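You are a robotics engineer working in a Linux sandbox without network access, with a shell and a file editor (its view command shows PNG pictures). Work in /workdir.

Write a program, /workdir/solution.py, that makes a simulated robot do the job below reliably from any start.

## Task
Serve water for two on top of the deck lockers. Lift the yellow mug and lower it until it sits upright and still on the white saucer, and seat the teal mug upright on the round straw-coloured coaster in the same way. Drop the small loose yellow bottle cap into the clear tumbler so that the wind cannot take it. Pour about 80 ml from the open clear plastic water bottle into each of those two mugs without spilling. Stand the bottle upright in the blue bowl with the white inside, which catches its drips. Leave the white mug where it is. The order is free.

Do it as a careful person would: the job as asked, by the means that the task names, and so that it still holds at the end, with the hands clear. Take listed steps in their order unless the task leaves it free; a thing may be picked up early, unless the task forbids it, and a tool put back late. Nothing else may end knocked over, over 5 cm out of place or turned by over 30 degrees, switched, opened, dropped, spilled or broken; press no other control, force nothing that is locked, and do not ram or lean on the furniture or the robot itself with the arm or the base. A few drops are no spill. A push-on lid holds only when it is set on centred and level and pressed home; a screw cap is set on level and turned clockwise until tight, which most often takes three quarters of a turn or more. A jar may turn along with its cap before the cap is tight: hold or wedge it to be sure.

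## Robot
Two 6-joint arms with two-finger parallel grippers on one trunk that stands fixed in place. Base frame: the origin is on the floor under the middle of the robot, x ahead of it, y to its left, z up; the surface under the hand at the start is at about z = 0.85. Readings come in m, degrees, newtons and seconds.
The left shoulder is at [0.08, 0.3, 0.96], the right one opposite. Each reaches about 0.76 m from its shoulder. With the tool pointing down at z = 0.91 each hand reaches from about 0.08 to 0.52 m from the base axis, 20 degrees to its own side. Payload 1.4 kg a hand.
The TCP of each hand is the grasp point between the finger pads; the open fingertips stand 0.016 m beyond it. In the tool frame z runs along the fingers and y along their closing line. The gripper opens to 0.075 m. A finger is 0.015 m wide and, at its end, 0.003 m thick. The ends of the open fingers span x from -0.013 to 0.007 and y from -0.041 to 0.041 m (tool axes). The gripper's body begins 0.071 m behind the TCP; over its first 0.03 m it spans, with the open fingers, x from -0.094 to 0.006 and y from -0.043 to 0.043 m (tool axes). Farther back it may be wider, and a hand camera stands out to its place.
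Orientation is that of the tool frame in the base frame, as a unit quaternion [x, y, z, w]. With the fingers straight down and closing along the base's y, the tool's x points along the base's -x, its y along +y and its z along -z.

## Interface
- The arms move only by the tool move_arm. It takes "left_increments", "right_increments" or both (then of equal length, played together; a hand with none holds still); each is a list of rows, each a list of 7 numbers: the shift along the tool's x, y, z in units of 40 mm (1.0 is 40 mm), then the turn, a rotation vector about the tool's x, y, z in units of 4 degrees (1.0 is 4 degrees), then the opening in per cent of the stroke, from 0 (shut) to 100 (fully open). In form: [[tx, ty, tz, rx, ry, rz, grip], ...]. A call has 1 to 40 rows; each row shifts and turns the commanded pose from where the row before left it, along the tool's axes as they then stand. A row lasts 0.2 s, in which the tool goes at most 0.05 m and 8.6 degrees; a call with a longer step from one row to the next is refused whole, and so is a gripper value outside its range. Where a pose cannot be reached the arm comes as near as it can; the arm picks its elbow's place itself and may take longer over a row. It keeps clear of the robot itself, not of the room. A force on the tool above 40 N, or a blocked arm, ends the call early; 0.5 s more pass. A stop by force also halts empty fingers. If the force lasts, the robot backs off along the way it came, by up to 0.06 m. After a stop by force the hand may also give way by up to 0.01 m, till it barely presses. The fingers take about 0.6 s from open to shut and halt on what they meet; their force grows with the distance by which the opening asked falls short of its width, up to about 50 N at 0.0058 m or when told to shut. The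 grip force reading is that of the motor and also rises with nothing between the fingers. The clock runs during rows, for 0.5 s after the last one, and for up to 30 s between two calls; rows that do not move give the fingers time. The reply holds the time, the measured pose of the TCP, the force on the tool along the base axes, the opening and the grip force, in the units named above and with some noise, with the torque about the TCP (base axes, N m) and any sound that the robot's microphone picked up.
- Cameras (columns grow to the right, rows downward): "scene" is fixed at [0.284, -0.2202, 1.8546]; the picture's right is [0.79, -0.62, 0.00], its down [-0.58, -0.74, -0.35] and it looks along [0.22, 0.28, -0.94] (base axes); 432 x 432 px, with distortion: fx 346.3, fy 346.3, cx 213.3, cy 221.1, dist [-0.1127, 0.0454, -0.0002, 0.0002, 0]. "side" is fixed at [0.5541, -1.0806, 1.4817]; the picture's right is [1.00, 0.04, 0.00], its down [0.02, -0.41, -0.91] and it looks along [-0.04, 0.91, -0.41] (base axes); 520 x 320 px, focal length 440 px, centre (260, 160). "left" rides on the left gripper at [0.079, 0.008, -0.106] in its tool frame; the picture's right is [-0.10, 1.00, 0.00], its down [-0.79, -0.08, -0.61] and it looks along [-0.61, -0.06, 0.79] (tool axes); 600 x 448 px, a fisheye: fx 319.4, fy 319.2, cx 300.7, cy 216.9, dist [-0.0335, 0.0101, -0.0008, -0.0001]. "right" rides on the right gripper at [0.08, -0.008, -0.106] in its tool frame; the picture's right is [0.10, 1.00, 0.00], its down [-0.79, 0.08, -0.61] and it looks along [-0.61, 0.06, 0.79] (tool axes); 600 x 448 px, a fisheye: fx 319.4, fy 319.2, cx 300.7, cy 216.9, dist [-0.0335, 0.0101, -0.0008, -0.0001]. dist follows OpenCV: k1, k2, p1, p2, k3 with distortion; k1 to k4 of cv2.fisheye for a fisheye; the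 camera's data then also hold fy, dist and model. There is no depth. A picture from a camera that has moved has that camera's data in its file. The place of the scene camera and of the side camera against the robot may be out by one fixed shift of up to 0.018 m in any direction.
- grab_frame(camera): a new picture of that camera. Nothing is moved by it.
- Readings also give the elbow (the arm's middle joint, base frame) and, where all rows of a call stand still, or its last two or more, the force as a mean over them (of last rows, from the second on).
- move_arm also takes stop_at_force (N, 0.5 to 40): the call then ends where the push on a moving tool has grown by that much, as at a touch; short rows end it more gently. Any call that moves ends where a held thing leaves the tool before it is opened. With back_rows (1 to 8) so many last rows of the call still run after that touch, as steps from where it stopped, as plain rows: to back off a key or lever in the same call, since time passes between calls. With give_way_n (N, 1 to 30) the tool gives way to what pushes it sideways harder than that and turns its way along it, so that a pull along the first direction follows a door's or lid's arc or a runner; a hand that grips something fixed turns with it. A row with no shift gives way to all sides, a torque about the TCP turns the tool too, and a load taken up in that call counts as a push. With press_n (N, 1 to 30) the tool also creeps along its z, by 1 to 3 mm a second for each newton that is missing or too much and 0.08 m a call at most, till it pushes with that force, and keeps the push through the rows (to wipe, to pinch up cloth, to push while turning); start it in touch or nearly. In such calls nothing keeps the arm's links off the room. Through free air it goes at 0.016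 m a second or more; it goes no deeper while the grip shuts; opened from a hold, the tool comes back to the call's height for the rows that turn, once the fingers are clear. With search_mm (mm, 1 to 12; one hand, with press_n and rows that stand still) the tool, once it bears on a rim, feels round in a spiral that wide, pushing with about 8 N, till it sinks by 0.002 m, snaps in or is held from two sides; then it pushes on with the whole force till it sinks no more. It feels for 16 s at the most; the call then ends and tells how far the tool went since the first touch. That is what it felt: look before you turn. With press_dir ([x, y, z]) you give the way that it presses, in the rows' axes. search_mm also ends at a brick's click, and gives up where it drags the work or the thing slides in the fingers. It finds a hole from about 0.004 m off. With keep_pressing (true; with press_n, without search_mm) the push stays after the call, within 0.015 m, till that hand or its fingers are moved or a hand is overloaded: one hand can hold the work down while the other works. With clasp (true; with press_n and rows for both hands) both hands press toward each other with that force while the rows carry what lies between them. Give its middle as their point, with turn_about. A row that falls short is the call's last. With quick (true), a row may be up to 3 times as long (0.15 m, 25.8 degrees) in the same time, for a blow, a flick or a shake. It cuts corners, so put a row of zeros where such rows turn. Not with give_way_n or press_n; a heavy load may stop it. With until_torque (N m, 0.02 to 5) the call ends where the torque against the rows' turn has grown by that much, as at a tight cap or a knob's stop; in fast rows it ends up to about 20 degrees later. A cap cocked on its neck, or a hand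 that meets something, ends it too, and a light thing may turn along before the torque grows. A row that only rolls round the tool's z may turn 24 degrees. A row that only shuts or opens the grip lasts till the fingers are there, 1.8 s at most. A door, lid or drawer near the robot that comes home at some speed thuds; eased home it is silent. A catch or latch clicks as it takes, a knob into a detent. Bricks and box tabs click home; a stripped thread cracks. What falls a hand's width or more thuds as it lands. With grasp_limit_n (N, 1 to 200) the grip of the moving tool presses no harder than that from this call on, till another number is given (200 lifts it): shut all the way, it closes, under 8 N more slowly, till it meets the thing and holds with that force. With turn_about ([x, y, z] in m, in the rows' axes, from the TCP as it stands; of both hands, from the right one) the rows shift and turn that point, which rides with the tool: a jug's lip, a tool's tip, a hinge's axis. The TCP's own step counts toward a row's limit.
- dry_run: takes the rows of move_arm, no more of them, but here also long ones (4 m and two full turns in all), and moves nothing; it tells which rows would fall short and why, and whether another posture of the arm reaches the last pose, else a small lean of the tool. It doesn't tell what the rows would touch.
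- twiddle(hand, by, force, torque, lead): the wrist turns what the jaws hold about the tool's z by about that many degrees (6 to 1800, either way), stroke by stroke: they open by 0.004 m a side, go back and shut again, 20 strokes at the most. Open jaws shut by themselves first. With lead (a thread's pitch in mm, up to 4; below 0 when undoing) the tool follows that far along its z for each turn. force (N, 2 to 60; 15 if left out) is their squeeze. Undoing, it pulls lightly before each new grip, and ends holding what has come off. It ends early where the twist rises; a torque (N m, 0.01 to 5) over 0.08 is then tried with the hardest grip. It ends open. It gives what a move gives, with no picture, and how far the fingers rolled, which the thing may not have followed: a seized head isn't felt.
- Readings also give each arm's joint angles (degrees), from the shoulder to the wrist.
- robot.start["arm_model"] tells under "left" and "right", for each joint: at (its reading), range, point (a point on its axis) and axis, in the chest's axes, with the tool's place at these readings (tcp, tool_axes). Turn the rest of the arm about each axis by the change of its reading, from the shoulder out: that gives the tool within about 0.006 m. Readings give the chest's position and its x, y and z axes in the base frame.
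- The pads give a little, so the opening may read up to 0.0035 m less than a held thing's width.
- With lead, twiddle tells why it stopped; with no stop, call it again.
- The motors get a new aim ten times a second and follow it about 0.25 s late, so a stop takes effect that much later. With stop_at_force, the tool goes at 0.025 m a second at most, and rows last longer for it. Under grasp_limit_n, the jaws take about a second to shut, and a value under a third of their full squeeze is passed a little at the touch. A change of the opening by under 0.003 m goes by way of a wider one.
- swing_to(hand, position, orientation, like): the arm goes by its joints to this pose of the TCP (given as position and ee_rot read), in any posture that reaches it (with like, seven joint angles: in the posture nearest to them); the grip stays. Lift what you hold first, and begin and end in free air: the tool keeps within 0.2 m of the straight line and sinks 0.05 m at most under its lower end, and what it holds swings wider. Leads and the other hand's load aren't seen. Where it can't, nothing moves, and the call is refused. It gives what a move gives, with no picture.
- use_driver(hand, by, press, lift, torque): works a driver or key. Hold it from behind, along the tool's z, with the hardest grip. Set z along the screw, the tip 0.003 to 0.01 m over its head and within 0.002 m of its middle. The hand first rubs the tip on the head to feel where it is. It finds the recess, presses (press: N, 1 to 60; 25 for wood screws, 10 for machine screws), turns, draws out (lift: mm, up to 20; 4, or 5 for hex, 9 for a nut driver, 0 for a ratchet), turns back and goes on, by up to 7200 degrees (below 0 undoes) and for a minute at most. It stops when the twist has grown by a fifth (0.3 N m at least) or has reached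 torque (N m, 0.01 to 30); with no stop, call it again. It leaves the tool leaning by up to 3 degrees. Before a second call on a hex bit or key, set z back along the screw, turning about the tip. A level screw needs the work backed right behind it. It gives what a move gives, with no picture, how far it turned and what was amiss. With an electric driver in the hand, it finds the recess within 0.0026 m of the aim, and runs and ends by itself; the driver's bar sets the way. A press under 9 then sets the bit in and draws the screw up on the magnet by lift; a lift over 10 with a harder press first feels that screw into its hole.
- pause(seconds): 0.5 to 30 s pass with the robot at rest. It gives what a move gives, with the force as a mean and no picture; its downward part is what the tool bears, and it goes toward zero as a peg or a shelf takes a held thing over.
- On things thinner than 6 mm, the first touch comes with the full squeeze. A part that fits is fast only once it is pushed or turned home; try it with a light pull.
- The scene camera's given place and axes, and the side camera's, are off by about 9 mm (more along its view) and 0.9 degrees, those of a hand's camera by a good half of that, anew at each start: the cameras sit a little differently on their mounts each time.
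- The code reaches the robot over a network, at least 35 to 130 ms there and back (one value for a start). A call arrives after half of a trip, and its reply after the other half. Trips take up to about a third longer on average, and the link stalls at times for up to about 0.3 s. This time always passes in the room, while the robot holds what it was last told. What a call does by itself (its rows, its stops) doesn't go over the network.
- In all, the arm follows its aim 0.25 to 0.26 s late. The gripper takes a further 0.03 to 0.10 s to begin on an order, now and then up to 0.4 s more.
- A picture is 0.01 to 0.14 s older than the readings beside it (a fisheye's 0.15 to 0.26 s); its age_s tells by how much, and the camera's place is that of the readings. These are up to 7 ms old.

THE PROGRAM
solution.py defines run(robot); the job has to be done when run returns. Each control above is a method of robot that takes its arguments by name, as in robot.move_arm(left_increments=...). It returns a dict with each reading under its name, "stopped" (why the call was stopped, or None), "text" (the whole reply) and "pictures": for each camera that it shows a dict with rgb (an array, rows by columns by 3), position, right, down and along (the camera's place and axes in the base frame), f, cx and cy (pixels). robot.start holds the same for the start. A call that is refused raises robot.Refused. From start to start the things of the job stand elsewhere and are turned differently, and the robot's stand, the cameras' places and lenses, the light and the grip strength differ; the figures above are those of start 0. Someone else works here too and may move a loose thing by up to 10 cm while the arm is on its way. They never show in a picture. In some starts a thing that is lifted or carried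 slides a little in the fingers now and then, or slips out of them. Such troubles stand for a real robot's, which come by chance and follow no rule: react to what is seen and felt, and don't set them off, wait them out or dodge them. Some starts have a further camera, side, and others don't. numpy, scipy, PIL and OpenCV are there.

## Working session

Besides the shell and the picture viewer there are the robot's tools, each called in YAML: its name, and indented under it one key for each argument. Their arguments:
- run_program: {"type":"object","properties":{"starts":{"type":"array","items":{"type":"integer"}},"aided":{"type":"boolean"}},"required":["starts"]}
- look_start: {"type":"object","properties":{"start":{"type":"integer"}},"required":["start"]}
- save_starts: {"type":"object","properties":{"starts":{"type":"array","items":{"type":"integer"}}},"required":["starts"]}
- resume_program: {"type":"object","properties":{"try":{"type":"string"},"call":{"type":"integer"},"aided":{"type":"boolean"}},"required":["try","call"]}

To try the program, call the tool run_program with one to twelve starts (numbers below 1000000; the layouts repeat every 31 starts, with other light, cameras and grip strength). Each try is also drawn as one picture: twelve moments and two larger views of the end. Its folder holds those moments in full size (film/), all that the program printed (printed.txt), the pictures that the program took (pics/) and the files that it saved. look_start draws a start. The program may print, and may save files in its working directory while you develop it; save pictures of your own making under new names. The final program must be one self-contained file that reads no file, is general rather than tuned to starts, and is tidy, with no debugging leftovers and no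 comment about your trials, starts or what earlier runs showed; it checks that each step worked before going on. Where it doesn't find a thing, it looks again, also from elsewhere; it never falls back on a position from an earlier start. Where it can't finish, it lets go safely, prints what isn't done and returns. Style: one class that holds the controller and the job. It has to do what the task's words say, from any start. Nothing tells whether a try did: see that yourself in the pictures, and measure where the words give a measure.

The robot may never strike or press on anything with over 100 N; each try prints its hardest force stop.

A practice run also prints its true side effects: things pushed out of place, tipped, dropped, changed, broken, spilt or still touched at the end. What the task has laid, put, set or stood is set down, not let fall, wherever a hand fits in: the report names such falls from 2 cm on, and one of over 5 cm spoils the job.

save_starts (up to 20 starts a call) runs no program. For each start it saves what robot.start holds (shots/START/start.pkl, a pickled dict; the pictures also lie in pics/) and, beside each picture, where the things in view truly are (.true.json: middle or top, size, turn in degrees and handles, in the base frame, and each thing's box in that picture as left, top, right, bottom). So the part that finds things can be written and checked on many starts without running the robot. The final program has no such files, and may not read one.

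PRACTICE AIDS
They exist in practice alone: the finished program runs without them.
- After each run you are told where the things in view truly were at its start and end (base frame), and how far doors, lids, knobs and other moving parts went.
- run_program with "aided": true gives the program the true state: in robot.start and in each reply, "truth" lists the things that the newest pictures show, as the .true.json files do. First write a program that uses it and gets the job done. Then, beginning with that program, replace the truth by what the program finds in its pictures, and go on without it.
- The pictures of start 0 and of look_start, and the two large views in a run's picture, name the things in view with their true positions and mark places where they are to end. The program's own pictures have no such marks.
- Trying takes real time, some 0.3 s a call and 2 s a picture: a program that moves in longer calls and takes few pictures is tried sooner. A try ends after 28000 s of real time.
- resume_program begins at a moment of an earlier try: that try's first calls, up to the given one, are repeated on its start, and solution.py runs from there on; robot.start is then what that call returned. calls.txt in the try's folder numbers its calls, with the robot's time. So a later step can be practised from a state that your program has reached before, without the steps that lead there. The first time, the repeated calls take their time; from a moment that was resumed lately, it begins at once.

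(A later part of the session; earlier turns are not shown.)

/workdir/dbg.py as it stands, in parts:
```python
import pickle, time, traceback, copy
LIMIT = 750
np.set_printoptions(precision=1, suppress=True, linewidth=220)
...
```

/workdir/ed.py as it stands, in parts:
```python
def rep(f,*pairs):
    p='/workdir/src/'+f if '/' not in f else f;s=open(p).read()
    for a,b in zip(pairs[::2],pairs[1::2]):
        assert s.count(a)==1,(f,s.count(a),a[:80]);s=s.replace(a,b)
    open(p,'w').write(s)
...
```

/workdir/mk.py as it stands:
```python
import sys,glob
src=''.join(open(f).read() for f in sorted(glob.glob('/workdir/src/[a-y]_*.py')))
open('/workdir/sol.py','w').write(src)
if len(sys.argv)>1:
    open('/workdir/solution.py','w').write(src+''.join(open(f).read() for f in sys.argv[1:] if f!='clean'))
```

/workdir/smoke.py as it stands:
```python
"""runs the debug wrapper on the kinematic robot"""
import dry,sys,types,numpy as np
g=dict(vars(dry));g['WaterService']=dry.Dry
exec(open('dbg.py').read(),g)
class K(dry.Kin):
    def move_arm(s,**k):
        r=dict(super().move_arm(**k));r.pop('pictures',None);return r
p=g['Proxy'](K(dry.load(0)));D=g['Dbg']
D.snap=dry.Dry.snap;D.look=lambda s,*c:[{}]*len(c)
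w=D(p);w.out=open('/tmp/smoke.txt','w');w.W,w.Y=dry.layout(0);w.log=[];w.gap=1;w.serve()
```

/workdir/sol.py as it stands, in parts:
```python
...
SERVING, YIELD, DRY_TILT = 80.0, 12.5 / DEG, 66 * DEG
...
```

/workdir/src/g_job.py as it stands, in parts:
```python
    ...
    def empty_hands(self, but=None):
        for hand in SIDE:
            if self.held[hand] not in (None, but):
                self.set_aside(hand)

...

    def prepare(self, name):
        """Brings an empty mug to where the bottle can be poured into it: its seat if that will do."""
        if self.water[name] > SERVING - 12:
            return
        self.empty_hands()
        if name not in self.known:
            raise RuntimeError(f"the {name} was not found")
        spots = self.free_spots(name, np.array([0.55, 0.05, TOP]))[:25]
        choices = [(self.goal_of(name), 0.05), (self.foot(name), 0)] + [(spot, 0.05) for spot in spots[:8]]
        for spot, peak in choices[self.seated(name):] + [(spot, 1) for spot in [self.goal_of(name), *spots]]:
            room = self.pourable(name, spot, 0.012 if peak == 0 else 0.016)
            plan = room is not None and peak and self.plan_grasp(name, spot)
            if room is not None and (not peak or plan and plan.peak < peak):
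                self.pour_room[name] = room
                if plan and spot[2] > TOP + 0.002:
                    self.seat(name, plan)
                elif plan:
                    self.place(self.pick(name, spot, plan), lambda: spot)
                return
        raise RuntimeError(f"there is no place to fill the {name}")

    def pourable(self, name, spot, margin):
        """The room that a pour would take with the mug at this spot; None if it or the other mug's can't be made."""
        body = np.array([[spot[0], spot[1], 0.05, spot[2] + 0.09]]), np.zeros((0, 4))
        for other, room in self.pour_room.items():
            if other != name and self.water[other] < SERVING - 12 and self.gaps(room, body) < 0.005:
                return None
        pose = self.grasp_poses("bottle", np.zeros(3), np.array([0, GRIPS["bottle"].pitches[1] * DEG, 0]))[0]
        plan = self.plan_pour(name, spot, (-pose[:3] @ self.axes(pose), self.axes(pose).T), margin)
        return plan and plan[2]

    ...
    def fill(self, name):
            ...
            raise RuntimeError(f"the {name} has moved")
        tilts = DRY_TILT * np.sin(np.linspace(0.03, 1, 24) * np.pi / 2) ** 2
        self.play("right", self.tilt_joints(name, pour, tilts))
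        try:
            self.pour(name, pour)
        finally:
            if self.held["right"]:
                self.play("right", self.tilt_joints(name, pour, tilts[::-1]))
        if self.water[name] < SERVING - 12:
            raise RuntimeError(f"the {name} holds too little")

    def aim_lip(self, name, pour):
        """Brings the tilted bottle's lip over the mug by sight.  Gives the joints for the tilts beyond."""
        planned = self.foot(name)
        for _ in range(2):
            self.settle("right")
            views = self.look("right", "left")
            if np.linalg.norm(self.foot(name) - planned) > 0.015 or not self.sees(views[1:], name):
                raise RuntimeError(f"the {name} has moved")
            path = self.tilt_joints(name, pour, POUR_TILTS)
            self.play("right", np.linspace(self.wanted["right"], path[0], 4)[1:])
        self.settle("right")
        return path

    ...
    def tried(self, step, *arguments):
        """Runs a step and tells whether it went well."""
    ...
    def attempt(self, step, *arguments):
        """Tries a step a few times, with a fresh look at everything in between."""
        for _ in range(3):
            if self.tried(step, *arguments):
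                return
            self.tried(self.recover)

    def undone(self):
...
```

```bash
cd /workdir && cat src/b_kin.py src/c_see.py | head -c 29000
```

```text
class WaterService:
    """The controller and the job."""

    def __init__(self, robot):
        self.robot = robot
        self.reply = robot.start
        self.random = np.random.default_rng(1)
        self.fixed = [name for name in ("scene", "side") if name in robot.start["pictures"]]
        self.command = {hand: self.reading(hand) for hand in SIDE}
        self.trim = {hand: np.zeros(6) for hand in SIDE}
        self.opening = {hand: STROKE for hand in SIDE}
        self.held = {hand: None for hand in SIDE}
        self.weight = {hand: 0.0 for hand in SIDE}
        self.load_centre = {hand: np.zeros(3) for hand in SIDE}
        self.wanted = {hand: self.read_joints(hand) for hand in SIDE}
        self.water = {"teal mug": 0.0, "yellow mug": 0.0}
        self.onset = DRY_TILT + 5 * DEG
        self.sought = list(OUTLINES)
        self.beside = {hand: None for hand in SIDE}
        self.pour_room = {}
        self.start_filter()

    # ------------------------------------------------------------------ geometry

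    @staticmethod
    def turn(axis, angle):
        """Rotation matrices about the x, y or z axis."""
        angle = np.asarray(angle, float)
        matrix = np.zeros(angle.shape + (3, 3))
        i, j = (axis + 1) % 3, (axis + 2) % 3
        matrix[..., axis, axis] = 1
        matrix[..., i, i] = matrix[..., j, j] = np.cos(angle)
        matrix[..., j, i] = np.sin(angle)
        matrix[..., i, j] = -np.sin(angle)
        return matrix

    @staticmethod
    def unit(vectors):
        return vectors / (np.linalg.norm(vectors, axis=-1, keepdims=True) + 1e-12)

    @staticmethod
    def heading(azimuth):
        return np.stack([np.cos(azimuth), np.sin(azimuth), np.zeros_like(azimuth)], -1)

    def axes(self, pose):
        return self.turn(2, pose[..., 3]) @ self.turn(1, pose[..., 4] + np.pi / 2) @ self.turn(2, pose[..., 5])

    @staticmethod
    def as_pose(position, axes):
        azimuth = np.arctan2(axes[..., 1, 2], axes[..., 0, 2])
        pitch = -np.arcsin(np.clip(axes[..., 2, 2], -1, 1))
        roll = np.arctan2(axes[..., 2, 1], -axes[..., 2, 0])
        return np.concatenate([position, np.stack([azimuth, pitch, roll], -1)], -1)

    def forward(self, hand, joints, links=False):
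        """The TCP's position and axes at these joint angles, or the spheres round the arm's links."""
        base, shoulder, elbow, pitch, yaw, roll = np.moveaxis(joints, -1, 0)
        plane = self.turn(2, base)
        upper, fore = plane @ self.turn(1, shoulder), plane @ self.turn(1, shoulder + elbow)
        link = plane @ self.turn(1, shoulder + elbow + pitch - np.pi / 2)
        at_shoulder = BASE * [1, SIDE[hand], 1] + 0.02 * plane[..., 0]
        at_elbow = at_shoulder + UPPER_ARM * upper[..., 2]
        at_pitch = at_elbow + FOREARM[0] * fore[..., 0] + FOREARM[1] * fore[..., 2]
        at_wrist = at_pitch + WRIST * link[..., 0]
        if links:
            bend = at_elbow + FOREARM[0] * fore[..., 0] + 0.05 * fore[..., 2]
            centres = [at_shoulder + k * (at_elbow - at_shoulder) for k in (0.25, 0.5, 0.75, 1)]
            centres += [bend + k * (at_pitch - bend) for k in (0, 0.25, 0.5, 0.75, 1)]
            centres = np.stack(centres + [at_wrist + 0.07 * link[..., 2]], -2)
            return centres, np.array([0.045, 0.045, 0.045, 0.055, 0.045, 0.04, 0.038, 0.038, 0.042, 0.038])
        axes = link @ self.turn(2, yaw) @ self.turn(1, np.pi / 2) @ self.turn(2, roll)
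        return at_wrist + axes @ TOOL, axes

    def inverse(self, hand, position, axes, longest=1.0):
        """Joint angles for a TCP pose, and how much farther the arm could stretch."""
        wrist = position - axes @ TOOL - BASE * [1, SIDE[hand], 1]
        base = np.arctan2(wrist[..., 1], wrist[..., 0])
        local = self.turn(2, -base) @ axes
        yaw = np.arcsin(np.clip(local[..., 1, 2], -1, 1))
        dip = np.arctan2(-local[..., 2, 2], local[..., 0, 2])
        roll = np.arctan2(local[..., 1, 0], local[..., 1, 1])
        out = np.hypot(wrist[..., 0], wrist[..., 1]) - 0.02 - WRIST * np.cos(dip)
        rise = wrist[..., 2] + WRIST * np.sin(dip)
        fore, span = np.hypot(*FOREARM), np.hypot(out, rise)
        cosine = (np.minimum(span, longest) ** 2 - UPPER_ARM ** 2 - fore ** 2) / (2 * UPPER_ARM * fore)
        bend = np.arccos(np.clip(cosine, -1, 1))
        shoulder = np.arctan2(out, rise) - np.arctan2(fore * np.sin(bend), UPPER_ARM + fore * np.cos(bend))
        elbow = bend + np.arctan2(-FOREARM[0], FOREARM[1])
        joints = np.stack([base, shoulder, elbow, dip + np.pi / 2 - shoulder - elbow, yaw, roll], -1)
        return joints, longest - span

    def reading(self, hand):
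        return np.array(self.reply[hand + "_position"]), Rotation.from_quat(self.reply[hand + "_ee_rot"]).as_matrix()

    def read_joints(self, hand):
        return self.inverse(hand, *self.reading(hand))[0]

    def true_frame(self, hand, joints=None):
        """Where the TCP truly is at these read joint angles, by default the present ones."""
        error = self.state[self.slot[hand]]
        joints = self.read_joints(hand) if joints is None else joints
        position, axes = self.forward(hand, joints + error[:6] + error[6:12])
        return position + error[12:], axes

    def true_pose(self, hand):
        return self.as_pose(*self.true_frame(hand))

    def joints_for(self, hand, pose):
        """The joint readings at which the TCP truly has this pose, and their room (negative: out of reach).
        Neither the arm as it is read nor the arm as it truly stands may be stretched out."""
        error = self.state[self.slot[hand]]
        outward = self.unit(pose[..., :2] - BASE[:2] * [1, SIDE[hand]])
        longest = LONGEST - np.maximum(0, outward @ error[12:14] + 0.003)
        joints, spare = self.inverse(hand, pose[..., :3] - error[12:], self.axes(pose), longest)
        joints = joints - error[:6] - error[6:12]
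        return joints, np.minimum(5 * (spare + SHORTFALL), np.minimum(joints - JOINT_LOW, JOINT_HIGH - joints).min(-1))

    @staticmethod
    def both_fingers(points, opening):
        """Points given from one pad, as they lie on the two fingers."""
        moved = np.array(points, float)
        moved[..., 1] += opening / 2
        mirrored = moved.copy()
        mirrored[..., 1] *= -1
        return np.concatenate([moved, mirrored])

    # ------------------------------------------------------------------ pictures

    def start_filter(self):
        """One Gaussian state: the things' feet, the fixed cameras' errors, each arm's joint offsets, backlash
        and shift, and how each hand's load lies in it.  At first an arm's shift makes up for its offsets."""
        arm = np.r_[np.array([1, 1.5, 2, 2.2, 2.2, 2.5, 0.3, 0.3, 0.4, 1.2, 1, 1]) * DEG, [0.004] * 3]
        spreads = {name: np.array([1.0, 1.0, 1e-4]) for name in OUTLINES}
        spreads.update({name: np.r_[[0.014] * 3, [1.0 * DEG] * 3] for name in self.fixed})
        spreads.update({hand: arm for hand in SIDE})
        spreads.update({(hand, "load"): np.ones(6) for hand in SIDE})
        ends = np.cumsum([len(spread) for spread in spreads.values()])
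        self.slot = {name: slice(end - len(spreads[name]), end) for name, end in zip(spreads, ends)}
        self.spread = np.concatenate(list(spreads.values()))
        self.state, root = np.zeros(ends[-1]), np.diag(self.spread)
        self.known, self.handle, self.votes, self.mount, self.seen_at = [], {}, {}, {}, {}
        for hand in SIDE:
            picture, (position, axes) = self.robot.start["pictures"][hand], self.reading(hand)
            self.mount[hand] = [(picture["position"] - position) @ axes, axes.T @ self.picture_axes(picture)]
            self.seen_at[hand] = self.read_joints(hand)
            first, shifts = self.slot[hand].start, self.twist(lambda: self.true_frame(hand), [hand], position)[:3]
            root[first + 12:first + 15, first:first + 6] = -shifts[:, first:first + 6] * arm[:6]
        self.covariance = root @ root.T

    def restart(self, key, values, spreads):
        slot = self.slot[key]
        self.state[slot] = values
        self.covariance[slot, :] = self.covariance[:, slot] = 0
        self.covariance[slot, slot] = np.diag(np.square(spreads))

    def foot(self, name):
        return self.state[self.slot[name]].copy()

    def put(self, name, foot, spread=0.01):
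        """Starts tracking a standing thing afresh at this place."""
        self.restart(name, foot, [spread, spread, 0.001 if foot[2] > TOP + 0.001 else 1e-4])
        self.votes.pop(name, None)
        if name not in self.known:
            self.known.append(name)

    def forget(self, name):
        if name in self.known:
            self.known.remove(name)

    @staticmethod
    def picture_axes(picture):
        return Rotation.from_matrix(np.array([picture["right"], picture["down"], picture["along"]]).T).as_matrix()

    def snap(self, camera):
        """Takes a picture and notes how the robot stood in it."""
        picture = self.robot.grab_frame(camera=camera)["pictures"][camera]
        view = dict(picture, camera=camera, maps={}, image=picture["rgb"].astype(np.float32),
                    joints={hand: self.read_joints(hand) for hand in SIDE},
                    widths={hand: self.reply[hand + "_width"] for hand in SIDE})
        self.place_camera(view)
        return view

    def camera_frame(self, view):
        camera = view["camera"]
        if camera in SIDE:
            position, axes = self.true_frame(camera, view["joints"][camera])
            return position + axes @ self.mount[camera][0], axes @ self.mount[camera][1]
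        error = self.state[self.slot[camera]]
        return view["position"] + error[:3], Rotation.from_rotvec(error[3:]).as_matrix() @ self.picture_axes(view)

    def place_camera(self, view):
        view["eye"], view["axes"] = self.camera_frame(view)

    def twist(self, frame, keys, pivot):
        """How a frame shifts and turns about a pivot with these parts of the state: 6 by the state's size."""
        origin, axes = frame()
        jacobian = np.zeros((6, len(self.state)))
        for index in np.r_[tuple(self.slot[key] for key in keys)]:
            self.state[index] += 1e-5
            moved, turned = frame()
            self.state[index] -= 1e-5
            change = turned @ axes.T
            jacobian[:, index] = np.r_[moved + change @ (pivot - origin) - pivot, change[[2, 0, 1], [1, 2, 0]]] / 1e-5
        return jacobian

    def twists(self, view, names):
        """For each thing, how it moves against the camera with the state."""
        camera = self.twist(lambda: self.camera_frame(view), [view["camera"]], view["eye"])
        return {name: self.twist(lambda: self.thing_frame(name, view["joints"]),
                                 [hand, (hand, "load")] if hand else [name], view["eye"]) - camera
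                for name, hand in zip(names, map(self.holder, names))}

    @staticmethod
    def lens(view, rays):
        """Pixels of rays given in the camera's axes."""
        x, y, z = np.moveaxis(rays, -1, 0)
        k = [float(value) for value in view.get("dist", np.zeros(5))]
        if view.get("model") == "fisheye":
            radius = np.hypot(x, y) + 1e-9
            angle = np.minimum(np.arctan2(radius, z), 1.7)
            square = angle * angle
            scale = angle * (1 + square * (k[0] + square * (k[1] + square * (k[2] + square * k[3])))) / radius
            u, v = x * scale, y * scale
        else:
            depth = np.maximum(z, 1e-3)
            x, y = np.clip(x / depth, -2, 2), np.clip(y / depth, -2, 2)
            square = x * x + y * y
            scale = 1 + square * (k[0] + square * (k[1] + square * k[4]))
            u = x * scale + 2 * k[2] * x * y + k[3] * (square + 2 * x * x)
            v = y * scale + k[2] * (square + 2 * y * y) + 2 * k[3] * x * y
        return np.stack([view["cx"] + view["f"] * u, view["cy"] + view.get("fy", view["f"]) * v], -1)

    def project(self, view, points):
        return self.lens(view, (points - view["eye"]) @ view["axes"])

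    @staticmethod
    def sample(image, pixels, outside=np.nan):
        flat = pixels.reshape(-1, 2).astype(np.float32)
        padded = np.concatenate([flat, np.zeros((1024 - len(flat) % 1024, 2), np.float32)]).reshape(-1, 1024, 2)
        values = cv2.remap(image, padded, None, cv2.INTER_LINEAR, borderValue=[outside] * 4)
        return values.reshape((-1,) + image.shape[2:])[:len(flat)].reshape(pixels.shape[:-1] + image.shape[2:])

    @staticmethod
    def channel(view, name):
        """A colour channel, in units of a clear edge."""
        if name not in view["maps"]:
            weights, step = CHANNELS[name]
            view["maps"][name] = cv2.GaussianBlur(view["image"] @ np.float32(weights) / step, (0, 0), 0.7)
        return view["maps"][name]

    def holder(self, name):
        return next((hand for hand in SIDE if self.held[hand] == name), None)

    def loads(self):
        return [name for name in self.held.values() if name]

    def load_frame(self, hand):
        """The foot and axes of a hand's load, in the tool's axes."""
        values = self.state[self.slot[hand, "load"]]
        return values[:3].copy(), Rotation.from_rotvec(values[3:]).as_matrix()

    def thing_frame(self, name, joints=None):
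        """A thing's foot and axes, whether it stands or is held."""
        hand = self.holder(name)
        if not hand:
            return self.foot(name), np.eye(3)
        (position, axes), (foot, lie) = self.true_frame(hand, joints and joints[hand]), self.load_frame(hand)
        return position + axes @ foot, axes @ lie

    def hull_points(self, name):
        """Points whose convex hulls make up a thing, in its own axes."""
        circle = self.heading(np.linspace(0, 2 * np.pi, 20, endpoint=False))
        parts = [np.concatenate([circle * radius + UP * z for z in (0, height / 2, height)])
                 for radius, height in BODIES[name]]
        if name == "bowl":
            parts[0][:20] *= 0.6
        if name in self.handle:
            parts.append(HANDLE[:, :1] * self.heading(self.handle[name]) + HANDLE[:, 1:] * UP)
        return parts

    def free_mask(self, view, name=None, foot=None):
        """For each pixel, how deep the view of this thing is free; BEHIND marks other things in its background."""
        mask = np.full(view["image"].shape[:2], 2 * BEHIND, np.float32)
        covers, eye, ahead = [], view["eye"], view["axes"][:, 2]
        for hand in SIDE:
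            position, axes = self.true_frame(hand, view["joints"][hand])
            if hand == view["camera"]:
                for finger in np.split(self.both_fingers(FINGER_HULL, view["widths"][hand]), 2):
                    between = [finger + k * (corner - finger) for corner in finger for k in (0.33, 0.67, 1)]
                    covers.append((0, position + np.concatenate(between) @ axes.T, 4))
                for edge in np.arange(-0.05, 0.05, 0.02):
                    plate = [(x, y, z) for x in (0.008, -0.1) for y in (edge, edge + 0.02) for z in (-0.058, -0.1)]
                    covers.append((0, position + np.array(plate) @ axes.T, 4))
                continue
            spheres = np.concatenate([self.both_fingers(FINGER, view["widths"][hand]), PALM])
            centres, radii = self.forward(hand, view["joints"][hand], links=True)
            centres = np.concatenate([centres, position + spheres[:, :3] @ axes.T])
            for centre, radius in zip(centres, np.r_[radii, spheres[:, 3]]):
                if (centre - eye) @ ahead > radius:
                    covers.append((np.linalg.norm(centre - eye) - radius, centre + BALL * (radius + 0.008), 1))
        seat = SEATS[name][0] if name in SEATS else None
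        for other in self.known + self.loads():
            there, axes = self.thing_frame(other, view["joints"])
            if other != name and (there - eye) @ ahead > 0:
                hides = other != seat if foot is None else self.hides(other, there, name, foot, eye)
                covers += [(0 if hides else BEHIND, there + part @ axes.T, 2) for part in self.hull_points(other)]
        for depth, points, border in sorted(covers, key=lambda cover: -cover[0]):
            hull = cv2.convexHull(np.clip(self.project(view, points), -3000, 3000).astype(np.int32))
            cv2.fillConvexPoly(mask, hull, depth)
            cv2.polylines(mask, [hull], True, depth, 2 * border)
        if view["camera"] in SIDE:
            cv2.circle(mask, (int(view["cx"]), int(view["cy"])), int(1.02 * view["f"]) + 100, 0, 200)
        return mask

    def in_sight(self, view, mask, rays, channel=None):
        """Which points, given from the camera, the mask leaves free.  Clear plastic needs a free background too."""
        depth = 1.5 * BEHIND if channel == "pale" else np.linalg.norm(rays, axis=-1)
        return self.sample(mask, self.lens(view, np.float32(rays @ view["axes"])), 0) > depth

    def hides(self, other, there, name, foot, eye):
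        """Whether another thing is in front of this one where they overlap."""
        if self.holder(other) or self.holder(name):
            return bool(self.holder(other))
        if other in ("saucer", "coaster", "cap"):
            return False
        if name in ("saucer", "coaster"):
            return True
        if np.hypot(*(there - foot)[:2]) < 0.03:
            return name == "bowl"
        return np.hypot(*(there - eye)[:2]) < np.hypot(*(foot - eye)[:2])

    def outline(self, name, eye, axes):
        """A thing's edges as seen from eyes (..., 3), all relative to its foot.  For each feature: points,
        tangents, outward normals, which points show, the channel and its sign."""
        eye = (eye @ axes)[..., None, :]
        facing, distance = np.arctan2(eye[..., 1], eye[..., 0]), np.hypot(eye[..., 0], eye[..., 1])
        features = []
        for kind, radius, height, channel, sign in OUTLINES[name]:
            flank = np.arccos(np.minimum(1, radius / (distance + 1e-9)))
            if kind == "side":
                height = np.tile(np.linspace(*height, 8), 2)
                radial = self.heading(facing + flank * np.repeat([1, -1], 8))
                tangents, outward, shows = UP + 0 * radial, radial, flank + 0 * height > 0.3
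            else:
                around = np.linspace(-np.pi, np.pi, 32, endpoint=False)
                radial = self.heading(facing + around)
                tangents, rise, near = np.cross(UP, radial), eye[..., 2] - height, np.abs(around) < flank
                shows = {"ring": rise + 0 * around > 0.15 * distance, "top": near != (rise > 0),
                         "foot": near == (rise > 0), "face": np.abs(around) < flank - 0.25}[kind]
                outward = {"top": radial + UP, "foot": radial - UP, "face": 0 * radial - UP}.get(kind, radial)
            points = radial * radius + np.multiply.outer(height, UP)
            normals = self.unit(np.cross(tangents, points - eye))
            normals *= np.sign((normals * outward).sum(-1, keepdims=True))
            if channel in AGAINST_DARK:
                shows = shows & (self.unit(eye - points) @ axes[2] > 0.26)
            features.append((points @ axes.T, tangents @ axes.T, normals @ axes.T, shows, channel, sign))
        return features

    def evidence(self, view, name, feet, mask, reach=0.003, axes=np.eye(3)):
        """For each of these feet: the summed edge evidence and the number of edge points in sight.  A background
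        of the thing's own colour tells nothing."""
        total = count = 0
        rays = (feet - view["eye"]).astype(np.float32)
        for points, _, normals, shows, channel, sign in self.outline(name, -rays, axes):
            points = points + rays[..., None, :]
            step = normals * np.maximum(reach, 1.5 * np.linalg.norm(rays, axis=-1) / view["f"])[..., None, None]
            inner, outer = (self.lens(view, np.float32((points + k * step) @ view["axes"])) for k in (-1, 1))
            strong, weak = (self.sample(self.channel(view, channel), pixels) for pixels in (inner, outer)[::sign])
            contrast = np.tanh(strong - weak)
            if channel not in AGAINST_DARK:
                shows = shows & ((weak < 0.8) | (contrast > 0.3))
            shows = shows & np.isfinite(contrast) & self.in_sight(view, mask, points, channel)
            total, count = total + np.where(shows, contrast, 0).sum(-1), count + shows.sum(-1)
        return total, count

    def support(self, view, name, mask=None, reach=0.003):
        """The edge evidence for a thing being where it is believed to be, and its points in sight."""
        foot, axes = self.thing_frame(name, view["joints"])
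        return self.evidence(view, name, foot, self.free_mask(view, name, foot) if mask is None else mask, reach, axes)

    def find_edges(self, view, points, tangents, normals, image, width):
        """Looks across an outline for the nearest step down in the image.  Gives the points that found one,
        how their pixels move across the edge as they shift, and how far off they lie."""
        pixels = self.project(view, points)
        slopes = np.stack([self.project(view, points + 1e-5 * axis) - pixels for axis in np.eye(3)], -1) / 1e-5
        along = np.einsum("nij,nj->ni", slopes, tangents)
        across = self.unit(along[:, ::-1] * [1, -1])
        gradients = np.einsum("ni,nij->nj", across, slopes)
        flip = np.sign((gradients * normals).sum(-1, keepdims=True))
        offsets = np.arange(-width - 1.5, width + 1.6, 0.5)
        profiles = self.sample(image, pixels[:, None] + offsets[:, None] * (across * flip)[:, None])
        steps, offsets = np.nan_to_num(profiles[:, :-4] - profiles[:, 4:]), offsets[3:-3]
        peaks = (steps[:, 1:-1] >= steps[:, :-2]) & (steps[:, 1:-1] >= steps[:, 2:])
        merit = np.where(peaks, steps[:, 1:-1], 0) * np.exp(-0.5 * (offsets / width) ** 2)
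        best, rows = merit.argmax(1), np.arange(len(points))
        before, peak, after = (steps[rows, best + k] for k in range(3))
        misses = offsets[best] + 0.25 * (before - after) / np.minimum(before - 2 * peak + after, -1e-6)
        good = (merit[rows, best] > 0.15) & ((points - view["eye"]) @ view["axes"][:, 2] > 0.02)
        return points[good], (gradients * flip)[good], misses[good]

    def edge_rows(self, view, name, width, mask):
        """All edge measurements of a thing, with their weights."""
        (foot, axes), rows = self.thing_frame(name, view["joints"]), []
        for points, tangents, normals, shows, channel, sign in self.outline(name, view["eye"] - foot, axes):
            shows = shows & self.in_sight(view, mask, foot + points - view["eye"], channel)
            points, gradients, misses = self.find_edges(view, foot + points[shows], tangents[shows], normals[shows],
                                                        sign * self.channel(view, channel), width)
            doubt = 0.0015 if name in ("bottle", "tumbler") else 0.0008
            variances = (0.5 ** 2 + doubt ** 2 * (gradients ** 2).sum(-1)) * max(1, len(points) / 6)
            rows.append((points, gradients, misses, 1 / variances))
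        return [np.concatenate(column) for column in zip(*rows)]

    @staticmethod
    def robust_step(design, misses, weights, width, information, drift):
        """A Gauss-Newton step that discounts stray edges; drift is how far the prior mean was left."""
        step = np.zeros(design.shape[1])
        for scale in (1.5, 1.0, 0.6, 0.4, 0.4):
            damped = weights / (1 + ((misses - design @ step) / (scale * width)) ** 2)
            normal = information + design.T @ (design * damped[:, None])
            step = np.linalg.solve(normal, design.T @ (misses * damped) - information @ drift)
        return step, normal

    def age(self, view):
        """Lets old knowledge fade: things creep a little, and an arm's backlash changes as it moves."""
        for name in self.known:
            slot = self.slot[name]
            self.covariance[slot, slot] += np.diag([0.0004 ** 2, 0.0004 ** 2, 0])
        for hand in SIDE:
            travel = np.abs(view["joints"][hand] - self.seen_at[hand]).max()
            keep = 0.97 * np.exp(-travel / (45 * DEG))
            play, load = slice(self.slot[hand].start + 6, self.slot[hand].start + 12), self.slot[hand, "load"]
            self.state[play] *= keep
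            self.covariance[play, :] *= keep
            self.covariance[:, play] *= keep
            self.covariance[play, play] += np.diag(self.spread[play] ** 2) * (1 - keep ** 2)
            if self.held[hand]:
                self.covariance[load, load] += self.slide(hand, 0.001, 0.7 * DEG)
            self.seen_at[hand] = view["joints"][hand]
        self.place_camera(view)

    def slide(self, hand, shift, turn):
        """The covariance of a load's sliding between the pads, and of its turning about the TCP."""
        jacobian = self.twist(lambda: self.load_frame(hand), [(hand, "load")], np.zeros(3))
        back = np.linalg.inv(jacobian[:, self.slot[hand, "load"]])
        return back @ np.diag(np.square([shift, shift / 3, shift, turn / 2, turn, turn / 2])) @ back.T

    def edges(self, view, masks):
        """The outlines of these things that are in sight: names, rays, normals and the images that show them."""
        edges = []
        for name, mask in masks.items():
            foot, axes = self.thing_frame(name, view["joints"])
            for points, _, normals, shows, channel, sign in self.outline(name, view["eye"] - foot, axes):
                rays = foot + points - view["eye"]
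                shows = shows & self.in_sight(view, mask, rays, channel)
                if shows.any():
                    edges.append((name, rays[shows], normals[shows], sign * self.channel(view, channel)))
        return edges

    def likeliest(self, sights):
        """The draw of six normal variables that best fits edges to their pictures.  A sight is a view, its
        edges, and the matrix that turns a draw into their shift and turn about the camera."""
        elite = np.zeros((1, 6))
        for count, width, keep in ((1500, 1.4, 25), (600, 0.6, 15), (400, 0.35, 8), (300, 0.18, 4), (200, 0.08, 1)):
            draws = elite[np.arange(count) % len(elite)] + width * self.random.standard_normal((count, 6))
            draws[:len(elite)] = elite
            scores = -0.5 * (draws ** 2).sum(-1)
            for view, edges, root in sights:
                blur = np.linalg.norm(root.T @ np.r_[np.eye(3), np.cross(np.eye(3), edges[0][1][0])]) / np.sqrt(3)
                moves = draws @ root.T
                turns = np.float32(Rotation.from_rotvec(moves[:, 3:]).as_matrix().transpose(0, 2, 1) @ view["axes"])
                shifts = np.float32(moves[:, None, :3] @ view["axes"])
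                for _, rays, normals, image in edges:
                    step = normals * np.clip(0.6 * width * blur, 0.0025, 0.018)
                    inner, outer = (self.sample(image, self.lens(view, np.float32(rays + k * step) @ turns + shifts))
                                    for k in (-1, 1))
                    scores += np.nan_to_num(np.tanh(inner - outer)).sum(-1)
            elite = draws[np.argsort(-scores)[:keep]]
        return elite[0]

    def align(self, view, names):
        """Coarse search for how these things lie against the camera as a whole, within the uncertainty."""
        edges = self.edges(view, self.masks(view, names))
        if sum(len(edge[1]) for edge in edges) >= 12:
            jacobian = np.mean(list(self.twists(view, sorted({edge[0] for edge in edges})).values()), axis=0)
            spread = jacobian @ self.covariance @ jacobian.T + np.eye(6) * 1e-10
            root = np.linalg.cholesky(spread)
            move = root @ self.likeliest([(view, edges, root)])
            self.state += self.covariance @ jacobian.T @ np.linalg.solve(spread, move)
            self.place_camera(view)

    def masks(self, view, names):
        return {name: self.free_mask(view, name, self.thing_frame(name, view["joints"])[0]) for name in names}

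    def absorb(self, view):
        """Updates the filter with one new picture: first the standing things, which fix the camera, then the loads."""
        self.age(view)
        for group in [self.known] + [[name] for name in self.loads()]:
            prior = self.state.copy()
            self.align(view, group)
            self.fit([view], group, prior)

    def fit(self, views, names, prior):
        """Fits the state to the edges of those of the named things that show where they are expected."""
        information, sights = np.linalg.inv(self.covariance), []
        for view in views:
            self.place_camera(view)
            for name, mask in self.masks(view, names).items():
                total, count = self.support(view, name, mask, 0.004)
                if count >= 8 and total >= SURE[name] * count:
                    sights.append((view, name, mask, self.twists(view, [name])[name]))
```

```bash
cd /workdir && cat src/b_kin.py src/c_see.py | tail -c +29001; cat resume.py lg.py
```

```text
        if not sights:
            self.state = prior.copy()
        for widest in (7, 4, 3, 2, 2) * bool(sights):
            blocks = []
            for view, name, mask, twist in sights:
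                self.place_camera(view)
                width = widest if view["camera"] in SIDE else min(widest, 3)
                points, gradients, misses, weights = self.edge_rows(view, name, width, mask)
                design = np.c_[gradients, np.cross(points - view["eye"], gradients)] @ twist
                blocks.append((design, misses, weights, np.full(len(misses), width)))
            step, normal = self.robust_step(*map(np.concatenate, zip(*blocks)), information, self.state - prior)
            self.state += step
            self.covariance = np.linalg.inv((normal + normal.T) / 2)
        for view in views:
            self.place_camera(view)

    def calibrate_mount(self, view):
        """Finds where a hand's camera sits, from the edges of the open fingers.  Tells whether it worked."""
        hand = view["camera"]
        position, axes = self.true_frame(hand, view["joints"][hand])
        opening, steps = view["widths"][hand], np.linspace(0, 1, 4, endpoint=False)[:, None]
        points = (FINGER_EDGES[:, :-1, None] + steps * np.diff(FINGER_EDGES, axis=1)[:, :, None]).reshape(-1, 3)
        tangents = np.repeat(np.diff(FINGER_EDGES, axis=1), len(steps), 1).reshape(-1, 3)
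        outward = np.repeat([[0, -1, 0], [0, 1, 0]], len(points) // 2, 0)
        points = position + self.both_fingers(points, opening) @ axes.T
        tangents, outward = (self.both_fingers(vectors, 0) @ axes.T for vectors in (tangents, outward))
        dark, nominal = -self.channel(view, "red"), self.mount[hand][0].copy()
        shifts = self.random.normal(0, 0.006, (4000, 1, 3))
        inner, outer = (self.sample(dark, self.project(view, points + k * outward - shifts @ axes.T))
                        for k in (-0.002, 0.002))
        self.mount[hand][0] = nominal + shifts[np.nan_to_num(np.tanh(inner - outer)).sum(-1).argmax(), 0]
        for width in (5, 3, 2, 2):
            self.place_camera(view)
            _, gradients, misses = self.find_edges(view, points, tangents, outward, dark, width)
            self.mount[hand][0] += self.robust_step(-gradients @ axes, misses, 0.3, width,
                                                    np.eye(3) / 0.005 ** 2, self.mount[hand][0] - nominal)[0]
        if (np.abs(misses) < 1).sum() < 0.7 * len(points):
            self.mount[hand][0] = nominal
            return False
        return True



import pickle, copy
np.set_printoptions(precision=1, suppress=True, linewidth=200)
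def restored(robot, run, n, cls=None):
    start, log = pickle.load(open('/workdir/runs/%s/log.pkl' % run, 'rb'))
    class F: pass
    f = F(); f.start = start
    w = (cls or WaterService)(f); w.robot = robot
    shot = [e for e in log if e[0] not in ('call', 'view') and e[1] == n][-1]
    for k, v in shot[2].items(): setattr(w, k, v)
    w.reply = [e[4] for e in log if e[0] == 'call' and e[1] <= n and 'left_position' in e[4]][-1]
    return w
"""offline loader for dbg logs"""
import pickle,copy,numpy as np,cv2,glob,sys
import sol
from sol import *
from util import save,grid,virt
from off import draw,named
np.set_printoptions(precision=1,suppress=True,linewidth=200)
class Fake:
    Refused=KeyError
    def __init__(s,start): s.start=start;s.next=None
    def grab_frame(s,camera): return s.next
class Log:
    def __init__(s,run):
        if not run.startswith('/'): run=sorted(glob.glob(f'/workdir/runs/{run}'))[-1]
        s.start,s.log=pickle.load(open(run+'/log.pkl','rb'))
        s.calls={e[1]:e for e in s.log if e[0]=='call'}
        s.views={e[1]:e for e in s.log if e[0]=='view'}
        s.shots=[e for e in s.log if e[0] not in('call','view')]
    def reply(s,n):
        while n>0 and 'left_position' not in s.calls[n][4]: n-=1
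        return s.calls[n][4] if n else s.start
    def at(s,n,tag=None,k=-1,cls=None):
        """controller as it stood at the last shot with call number <= n (or the k-th with this tag at n)"""
        c=[e for e in s.shots if (e[1]<=n if tag is None else (e[1]==n and e[0]==tag))]
        e=c[k]; w=(cls or WaterService)(Fake(s.start))
        for f,v in copy.deepcopy(e[2]).items(): setattr(w,f,v)
        w.reply=s.reply(n); return w
    def view(s,w,n):
        _,_,c,j,wd=s.views[n]; p=dict(s.calls[n][4]['pictures'][c]); p['rgb']=cv2.imdecode(p['rgb'],1)
        v=dict(p,camera=c,maps={},image=p['rgb'].astype(np.float32),joints=j,widths=wd); w.place_camera(v); return v
    def truth(s,n): return s.calls[n][4].get('truth',[])
    def pics(s,cam=None,lo=0,hi=9999): return [n for n,e in s.views.items() if cam in(None,e[2]) and lo<=n<=hi]
def crop(w,v,target,half,n=300):
    d=np.array(target)-v['eye'];d/=np.linalg.norm(d)
    r=np.cross(d,[0,0,1]);r/=np.linalg.norm(r);dn=np.cross(d,r)
    g=np.linspace(-half,half,n);X,Y=np.meshgrid(g,g)
    uv=w.project(v,np.array(target)+X[...,None]*r+Y[...,None]*dn).astype(np.float32)
    return cv2.remap(v['rgb'],uv[...,0],uv[...,1],cv2.INTER_CUBIC)
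def label(im,t):
    im=np.ascontiguousarray(im);cv2.putText(im,str(t),(4,14),0,.45,(255,0,0),1,cv2.LINE_AA);return im
```

```bash
cd /workdir && cp -r src bak/src_015pre && cat > e.py <<'EOF'
from ed import *
rep('src/g_job.py','''        """Tries a step a few times, with a fresh look at everything in between."""
        for _ in range(3):
            if self.tried(step, *arguments):
                return
            self.tried(self.recover)
''','''        """Tries a step a few times, with a fresh look at everything in between.  Tells whether it went well."""
        for _ in range(3):
            if self.tried(step, *arguments):
                return True
            self.tried(self.recover)
        return False
''','''        for _ in range(2):
            self.attempt(self.seat, "cap")
            for step in (self.prepare, self.fill):
                for name in self.water:
                    self.attempt(step, name)
            for name in ("bottle", "teal mug", "yellow mug"):
                self.attempt(self.seat, name)
''','''        for last_round in (False, False, True):
            self.attempt(self.seat, "cap")
            for name in [name for name in self.thirsty() if self.attempt(self.prepare, name)]:
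                self.attempt(self.fill, name)
            for name in ("bottle", "teal mug", "yellow mug"):
                if last_round or name not in self.thirsty():
                    self.attempt(self.seat, name)
''','''        if self.water[name] > SERVING - 12:
            return
        self.empty_hands()
''','''        self.empty_hands()
''','''        if self.water[name] > SERVING - 12:
            return
        self.empty_hands(but="bottle")
''','''        if name not in self.thirsty():
            return
        self.empty_hands(but="bottle")
''','''if other != name and self.water[other] < SERVING - 12 and''','''if other != name and other in self.thirsty() and''',
'''        if self.water[name] < SERVING - 12:
            raise''','''        if name in self.thirsty():
            raise''',
'''    def prepare(self, name):''','''    def thirsty(self):
        """The mugs that are still to be filled."""
        return [name for name, volume in self.water.items() if volume < SERVING - 12]

    def prepare(self, name):''')
EOF
cat ed.py | head -30; python e.py && sed -i 's/^LIMIT = 750/LIMIT = 1100/' dbg.py && python mk.py && OMP_NUM_THREADS=1 python dry.py 21 52 83 2>&1 | cut -c1-220
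```

```text
def rep(f,*pairs):
    p='/workdir/src/'+f if '/' not in f else f;s=open(p).read()
    for a,b in zip(pairs[::2],pairs[1::2]):
        assert s.count(a)==1,(f,s.count(a),a[:80]);s=s.replace(a,b)
    open(p,'w').write(s)
def fn(f,name,new):
    """replace a whole method (or delete it with new='')"""
    import re
    p='/workdir/src/'+f;s=open(p).read()
    m=re.search(r'(    @staticmethod\n)?    def %s\(.*?\n(?=\n    (def |@|# ---)|\n\ndef |\n?\Z)'%name,s,re.S)
    assert m,name
    s=s[:m.start()]+(new.strip('\n')+'\n' if new else '')+s[m.end()+(0 if new else 1):]
    open(p,'w').write(s)
55 s: there is no place to fill the yellow mug
66 s: there is no place to fill the yellow mug
80 s: there is no place to fill the yellow mug
Water is served.
21 cap:l p66 bot:r p14 tea:r p21 yel:l p17 ^99 ^66 @0.54,0.06 bot:r p12 yel:l p38 gap 13 sim 387 cpu 38
54 s: there is no place to fill the yellow mug
65 s: there is no place to fill the yellow mug
79 s: there is no place to fill the yellow mug
Water is served.
52 cap:l p66 bot:r p14 tea:r p21 yel:l p17 ^108 ^85 @0.57,0.04 bot:r p12 yel:l p39 gap 20 sim 386 cpu 37
moved bottle 55 s: there is no place to fill the yellow mug
65 s: there is no place to fill the yellow mug
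79 s: there is no place to fill the yellow mug
Water is served.
83 cap:l p66 bot:r p14 tea:r p21 yel:l p17 ^98 ^89 @0.54,0.06 bot:r p12 yel:l p39 gap 19 sim 404 cpu 38
```

```bash
cd /workdir && python mk.py dbg.py && OMP_NUM_THREADS=1 python smoke.py 2>&1 | tail -3
```

```text
Water is served.
```

run_program:
  starts: [32,35,39,52,57,48]
  aided: true

```text
start 32: the program ran to its end; ended at 724 s after 368 calls; force stops 0; side effects: none; picture: runs/015_start32/film.png
truly, at the start (base frame, m): mug middle [0.521, -0.006, 0.894], turned -67.0 degrees; woven coaster middle [0.739, -0.086, 0.852], turned 33.0 degrees; lid middle [0.481, 0.27, 0.856], turned 0.0 degrees; deck tumbler middle [0.506, 0.153, 0.896], turned 103.0 degrees; mug middle [0.641, 0.26, 0.894], turned -16.0 degrees; saucer middle [0.702, 0.095, 0.86], turned 16.0 degrees; picnic water bottle middle [0.469, -0.151, 0.956], turned 111.0 degrees; bowl middle [0.486, -0.289, 0.879], turned 89.0 degrees; picnic mat middle [0.579, 0.579, 0.852]; game locker door middle [0.369, -0.245, 0.47], turned to 0.0 degrees (shut 0.0, open 95.0); towel locker door middle [0.369, 0.205, 0.47], turned to 0.0 degrees (shut 0.0, open 95.0)
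truly, at the end (base frame, m): mug middle [0.726, -0.099, 0.899], turned -136.0 degrees; woven coaster middle [0.741, -0.085, 0.852], turned 33.0 degrees; lid middle [0.51, 0.15, 0.868], turned -25.0 degrees; deck tumbler middle [0.506, 0.153, 0.896], turned 103.0 degrees; mug middle [0.715, 0.084, 0.9], turned -48.0 degrees; saucer middle [0.702, 0.095, 0.86], turned 16.0 degrees; picnic water bottle middle [0.487, -0.288, 0.963], turned 92.0 degrees; bowl middle [0.486, -0.289, 0.879], turned 89.0 degrees; picnic mat middle [0.579, 0.579, 0.852]
truly, parts that move: game locker door turns from 0 (shut) to 95 (open) degrees: 0 at the start, 0 to 0 on the way, 0 at the end; towel locker door turns from 0 (shut) to 95 (open) degrees: 0 at the start, 0 to 0 on the way, 0 at the end
645 s: the left arm has no free way
Water is served.

start 35: the program ran to its end; ended at 1103 s after 568 calls; force stops 0; side effects: mug tipped; picnic water tipped; spilled 172 ml or g; spilled 149 ml, which were soaked up; mug was pushed out of place; something was spilt; picture: runs/015_start35/film.png
truly, at the start (base frame, m): mug middle [0.483, -0.003, 0.894], turned 142.0 degrees; woven coaster middle [0.708, 0.003, 0.852], turned 75.0 degrees; lid middle [0.468, 0.32, 0.856], turned 0.0 degrees; deck tumbler middle [0.492, 0.171, 0.896], turned -163.0 degrees; mug middle [0.602, 0.338, 0.894], turned -73.0 degrees; saucer middle [0.708, 0.162, 0.86], turned 96.0 degrees; picnic water bottle middle [0.547, -0.14, 0.956], turned 177.0 degrees; bowl middle [0.562, -0.348, 0.879], turned -33.0 degrees; mug middle [0.737, -0.37, 0.894], turned 0.0 degrees; deck cloth middle [0.631, -0.621, 0.853]; picnic mat middle [0.629, 0.629, 0.852]; towel locker door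 middle [0.419, 0.255, 0.47], turned to 0.0 degrees (shut 0.0, open 95.0); game locker door middle [0.419, -0.195, 0.47], turned to 0.0 degrees (shut 0.0, open 95.0)
truly, at the end (base frame, m): mug middle [0.69, -0.001, 0.899], turned -157.0 degrees; woven coaster middle [0.71, 0.004, 0.852], turned 75.0 degrees; lid middle [0.494, 0.17, 0.868], turned -22.0 degrees; deck tumbler middle [0.492, 0.171, 0.896], turned -163.0 degrees; mug middle [0.602, 0.338, 0.894], turned -73.0 degrees; saucer middle [0.708, 0.162, 0.86], turned 96.0 degrees; picnic water bottle middle [0.708, -0.416, 0.902], turned -60.0 degrees; bowl middle [0.562, -0.344, 0.879], turned -36.0 degrees
truly, parts that move: towel locker door turns from 0 (shut) to 95 (open) degrees: 0 at the start, 0 to 0 on the way, 0 at the end; game locker door turns from 0 (shut) to 95 (open) degrees: 0 at the start, 0 to 0 on the way, 0 at the end
123 s: the grasp missed the yellow mug
170 s: the yellow mug is not where it was
230 s: the grasp missed the yellow mug
440 s: the bottle is not over its place
556 s: there is no way to set the teal mug down there
666 s: the grasp missed the yellow mug
718 s: the grasp missed the yellow mug
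753 s: the yellow mug is not where it was
801 s: the grasp missed the bottle
845 s: no grasp suits the bottle
886 s: no grasp suits the bottle
941 s: the yellow mug has moved
982 s: the yellow mug is not where it was
1020 s: the yellow mug has moved
1041 s: no grasp suits the bottle
1064 s: no grasp suits the bottle
1085 s: no grasp suits the bottle
LIMIT

start 39: the program ran to its end; ended at 613 s after 308 calls; force stops 0; side effects: none; picture: runs/015_start39/film.png
truly, at the start (base frame, m): mug middle [0.425, 0.05, 0.894], turned -81.0 degrees; woven coaster middle [0.69, 0.053, 0.852], turned -43.0 degrees; lid middle [0.429, 0.37, 0.856], turned 0.0 degrees; deck tumbler middle [0.429, 0.263, 0.896], turned -79.0 degrees; mug middle [0.55, 0.394, 0.894], turned 106.0 degrees; saucer middle [0.595, 0.224, 0.86], turned 175.0 degrees; picnic water bottle middle [0.549, -0.071, 0.956], turned -68.0 degrees; bowl middle [0.519, -0.29, 0.879], turned -45.0 degrees; mug middle [0.698, -0.32, 0.894], turned 0.0 degrees; deck cloth middle [0.581, -0.571, 0.853]; beaker middle [0.543, -0.195, 0.513], turned -89.0 degrees; towel locker door middle [0.369, 0.305, 0.47], turned to 0.0 degrees (shut 0.0, open 95.0); game locker door middle [0.369, -0.145, 0.47], turned to 0.0 degrees (shut 0.0, open 95.0)
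truly, at the end (base frame, m): mug middle [0.691, 0.033, 0.899], turned -83.0 degrees; woven coaster middle [0.69, 0.053, 0.852], turned -43.0 degrees; lid middle [0.431, 0.262, 0.868], turned -58.0 degrees; deck tumbler middle [0.429, 0.263, 0.896], turned -78.0 degrees; mug middle [0.583, 0.239, 0.9], turned 135.0 degrees; saucer middle [0.595, 0.224, 0.86], turned 175.0 degrees; picnic water bottle middle [0.52, -0.289, 0.963], turned -95.0 degrees; bowl middle [0.519, -0.29, 0.879], turned -45.0 degrees; deck cloth middle [0.581, -0.571, 0.853]; picnic mat middle [0.579, 0.679, 0.852]
truly, parts that move: towel locker door turns from 0 (shut) to 95 (open) degrees: 0 at the start, 0 to 0 on the way, 0 at the end; game locker door turns from 0 (shut) to 95 (open) degrees: 0 at the start, 0 to 0 on the way, 0 at the end
Water is served.

start 52: the program ran to its end; ended at 811 s after 394 calls; force stops 0; side effects: none; picture: runs/015_start52/film.png
truly, at the start (base frame, m): mug middle [0.589, 0.073, 0.894], turned 179.0 degrees; woven coaster middle [0.707, -0.053, 0.852], turned 45.0 degrees; lid middle [0.517, 0.37, 0.856], turned 0.0 degrees; deck tumbler middle [0.52, 0.214, 0.896], turned -103.0 degrees; mug middle [0.782, 0.339, 0.894], turned -8.0 degrees; saucer middle [0.667, 0.2, 0.86], turned 0.0 degrees; picnic water bottle middle [0.56, -0.08, 0.956], turned 45.0 degrees; bowl middle [0.588, -0.274, 0.879], turned -59.0 degrees; mug middle [0.786, -0.32, 0.894], turned 0.0 degrees; deck cloth middle [0.681, -0.571, 0.853]; towel locker door middle [0.469, 0.305, 0.47], turned to 0.0 degrees (shut 0.0, open 95.0); game locker door middle [0.469, -0.145, 0.47], turned to 0.0 degrees (shut 0.0, open 95.0)
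truly, at the end (base frame, m): mug middle [0.692, -0.046, 0.899], turned 157.0 degrees; woven coaster middle [0.709, -0.053, 0.852], turned 45.0 degrees; lid middle [0.522, 0.214, 0.868], turned -19.0 degrees; deck tumbler middle [0.52, 0.214, 0.896], turned -103.0 degrees; mug middle [0.679, 0.192, 0.9], turned -28.0 degrees; saucer middle [0.667, 0.2, 0.86], turned 0.0 degrees; picnic water bottle middle [0.59, -0.274, 0.963], turned 22.0 degrees; bowl middle [0.588, -0.274, 0.879], turned -59.0 degrees
truly, parts that move: towel locker door turns from 0 (shut) to 95 (open) degrees: 0 at the start, 0 to 0 on the way, 0 at the end; game locker door turns from 0 (shut) to 95 (open) degrees: 0 at the start, 0 to 0 on the way, 0 at the end
85 s: there is no place to fill the yellow mug
104 s: there is no place to fill the yellow mug
126 s: there is no place to fill the yellow mug
Water is served.

start 57: the program ran to its end; ended at 1101 s after 608 calls; force stops 0; side effects: mug was dragged, not carried; picture: runs/015_start57/film.png
truly, at the start (base frame, m): mug middle [0.482, -0.104, 0.894], turned 157.0 degrees; woven coaster middle [0.749, -0.132, 0.852], turned 81.0 degrees; lid middle [0.481, 0.17, 0.856], turned 0.0 degrees; deck tumbler middle [0.438, 0.034, 0.896], turned 2.0 degrees; mug middle [0.649, 0.2, 0.894], turned 4.0 degrees; saucer middle [0.721, 0.02, 0.86], turned -174.0 degrees; picnic water bottle middle [0.677, -0.266, 0.956], turned -45.0 degrees; bowl middle [0.453, -0.487, 0.879], turned 40.0 degrees; picnic mat middle [0.579, 0.479, 0.852]; mug middle [0.75, -0.52, 0.894], turned 0.0 degrees; game locker door middle [0.369, -0.345, 0.47], turned to 0.0 degrees (shut 0.0, open 95.0)
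truly, at the end (base frame, m): mug middle [0.671, 0.295, 0.897], turned -164.0 degrees; woven coaster middle [0.749, -0.132, 0.852], turned 81.0 degrees; lid middle [0.439, 0.031, 0.868], turned -26.0 degrees; deck tumbler middle [0.438, 0.034, 0.896], turned 2.0 degrees; mug middle [0.775, 0.261, 0.894], turned -53.0 degrees; saucer middle [0.721, 0.02, 0.86], turned -174.0 degrees; picnic water bottle middle [0.451, -0.485, 0.963], turned -70.0 degrees; bowl middle [0.453, -0.487, 0.879], turned 40.0 degrees; picnic mat middle [0.585, 0.499, 0.852]
truly, parts that move: game locker door turns from 0 (shut) to 95 (open) degrees: 0 at the start, 0 to 0 on the way, 0 at the end; towel locker door turns from 0 (shut) to 95 (open) degrees: 0 at the start, 0 to 0 on the way, 0 at the end
130 s: the grasp missed the yellow mug
184 s: the right arm stopped: stopped in row 10 (right hand): the arm was blocked; the commanded pose is now the measured one
364 s: the bottle does not reach the yellow mug
402 s: the yellow mug has moved
438 s: the yellow mug has moved
595 s: the left hand does not come to rest
673 s: the grasp missed the yellow mug
754 s: the grasp missed the yellow mug
812 s: the grasp missed the yellow mug
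951 s: the grasp missed the yellow mug
1009 s: the grasp missed the yellow mug
1059 s: the grasp missed the yellow mug
LIMIT

start 48: the program ran to its end; ended at 1110 s after 553 calls; force stops 0; side effects: picnic water tipped; spilled 308 ml or g; bowl was pushed out of place; picnic water is still touched; something was spilt; picture: runs/015_start48/film.png
truly, at the start (base frame, m): mug middle [0.5, -0.017, 0.894], turned -171.0 degrees; woven coaster middle [0.703, -0.036, 0.852], turned -119.0 degrees; lid middle [0.466, 0.32, 0.856], turned 0.0 degrees; deck tumbler middle [0.479, 0.238, 0.896], turned 16.0 degrees; mug middle [0.562, 0.36, 0.894], turned -8.0 degrees; saucer middle [0.74, 0.182, 0.86], turned -139.0 degrees; picnic water bottle middle [0.57, -0.125, 0.956], turned 91.0 degrees; bowl middle [0.514, -0.246, 0.879], turned -1.0 degrees; mug middle [0.735, -0.37, 0.894], turned 0.0 degrees; deck cloth middle [0.631, -0.621, 0.853]; game locker door middle [0.419, -0.195, 0.47], turned to 0.0 degrees (shut 0.0, open 95.0); towel locker door middle [0.419, 0.255, 0.47], turned to 0.0 degrees (shut 0.0, open 95.0)
truly, at the end (base frame, m): mug middle [0.684, -0.044, 0.899], turned -149.0 degrees; woven coaster middle [0.703, -0.037, 0.852], turned -119.0 degrees; lid middle [0.487, 0.238, 0.868], turned 23.0 degrees; deck tumbler middle [0.479, 0.238, 0.896], turned 16.0 degrees; mug middle [0.572, 0.036, 0.894], turned -31.0 degrees; saucer middle [0.74, 0.182, 0.86], turned -139.0 degrees; picnic water bottle middle [0.579, -0.379, 0.967], turned 79.0 degrees; bowl middle [0.617, -0.385, 0.879], turned 51.0 degrees; mug middle [0.739, -0.369, 0.894], turned 0.0 degrees; deck cloth middle [0.631, -0.621, 0.853]
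truly, parts that move: game locker door turns from 0 (shut) to 95 (open) degrees: 0 at the start, 0 to 0 on the way, 0 at the end; towel locker door turns from 0 (shut) to 95 (open) degrees: 0 at the start, 0 to 0 on the way, 0 at the end
796 s: the yellow mug holds too little
884 s: the yellow mug holds too little
961 s: the yellow mug holds too little
1025 s: the right hand does not come to rest
1082 s: the bottle is not over its place
LIMIT
```

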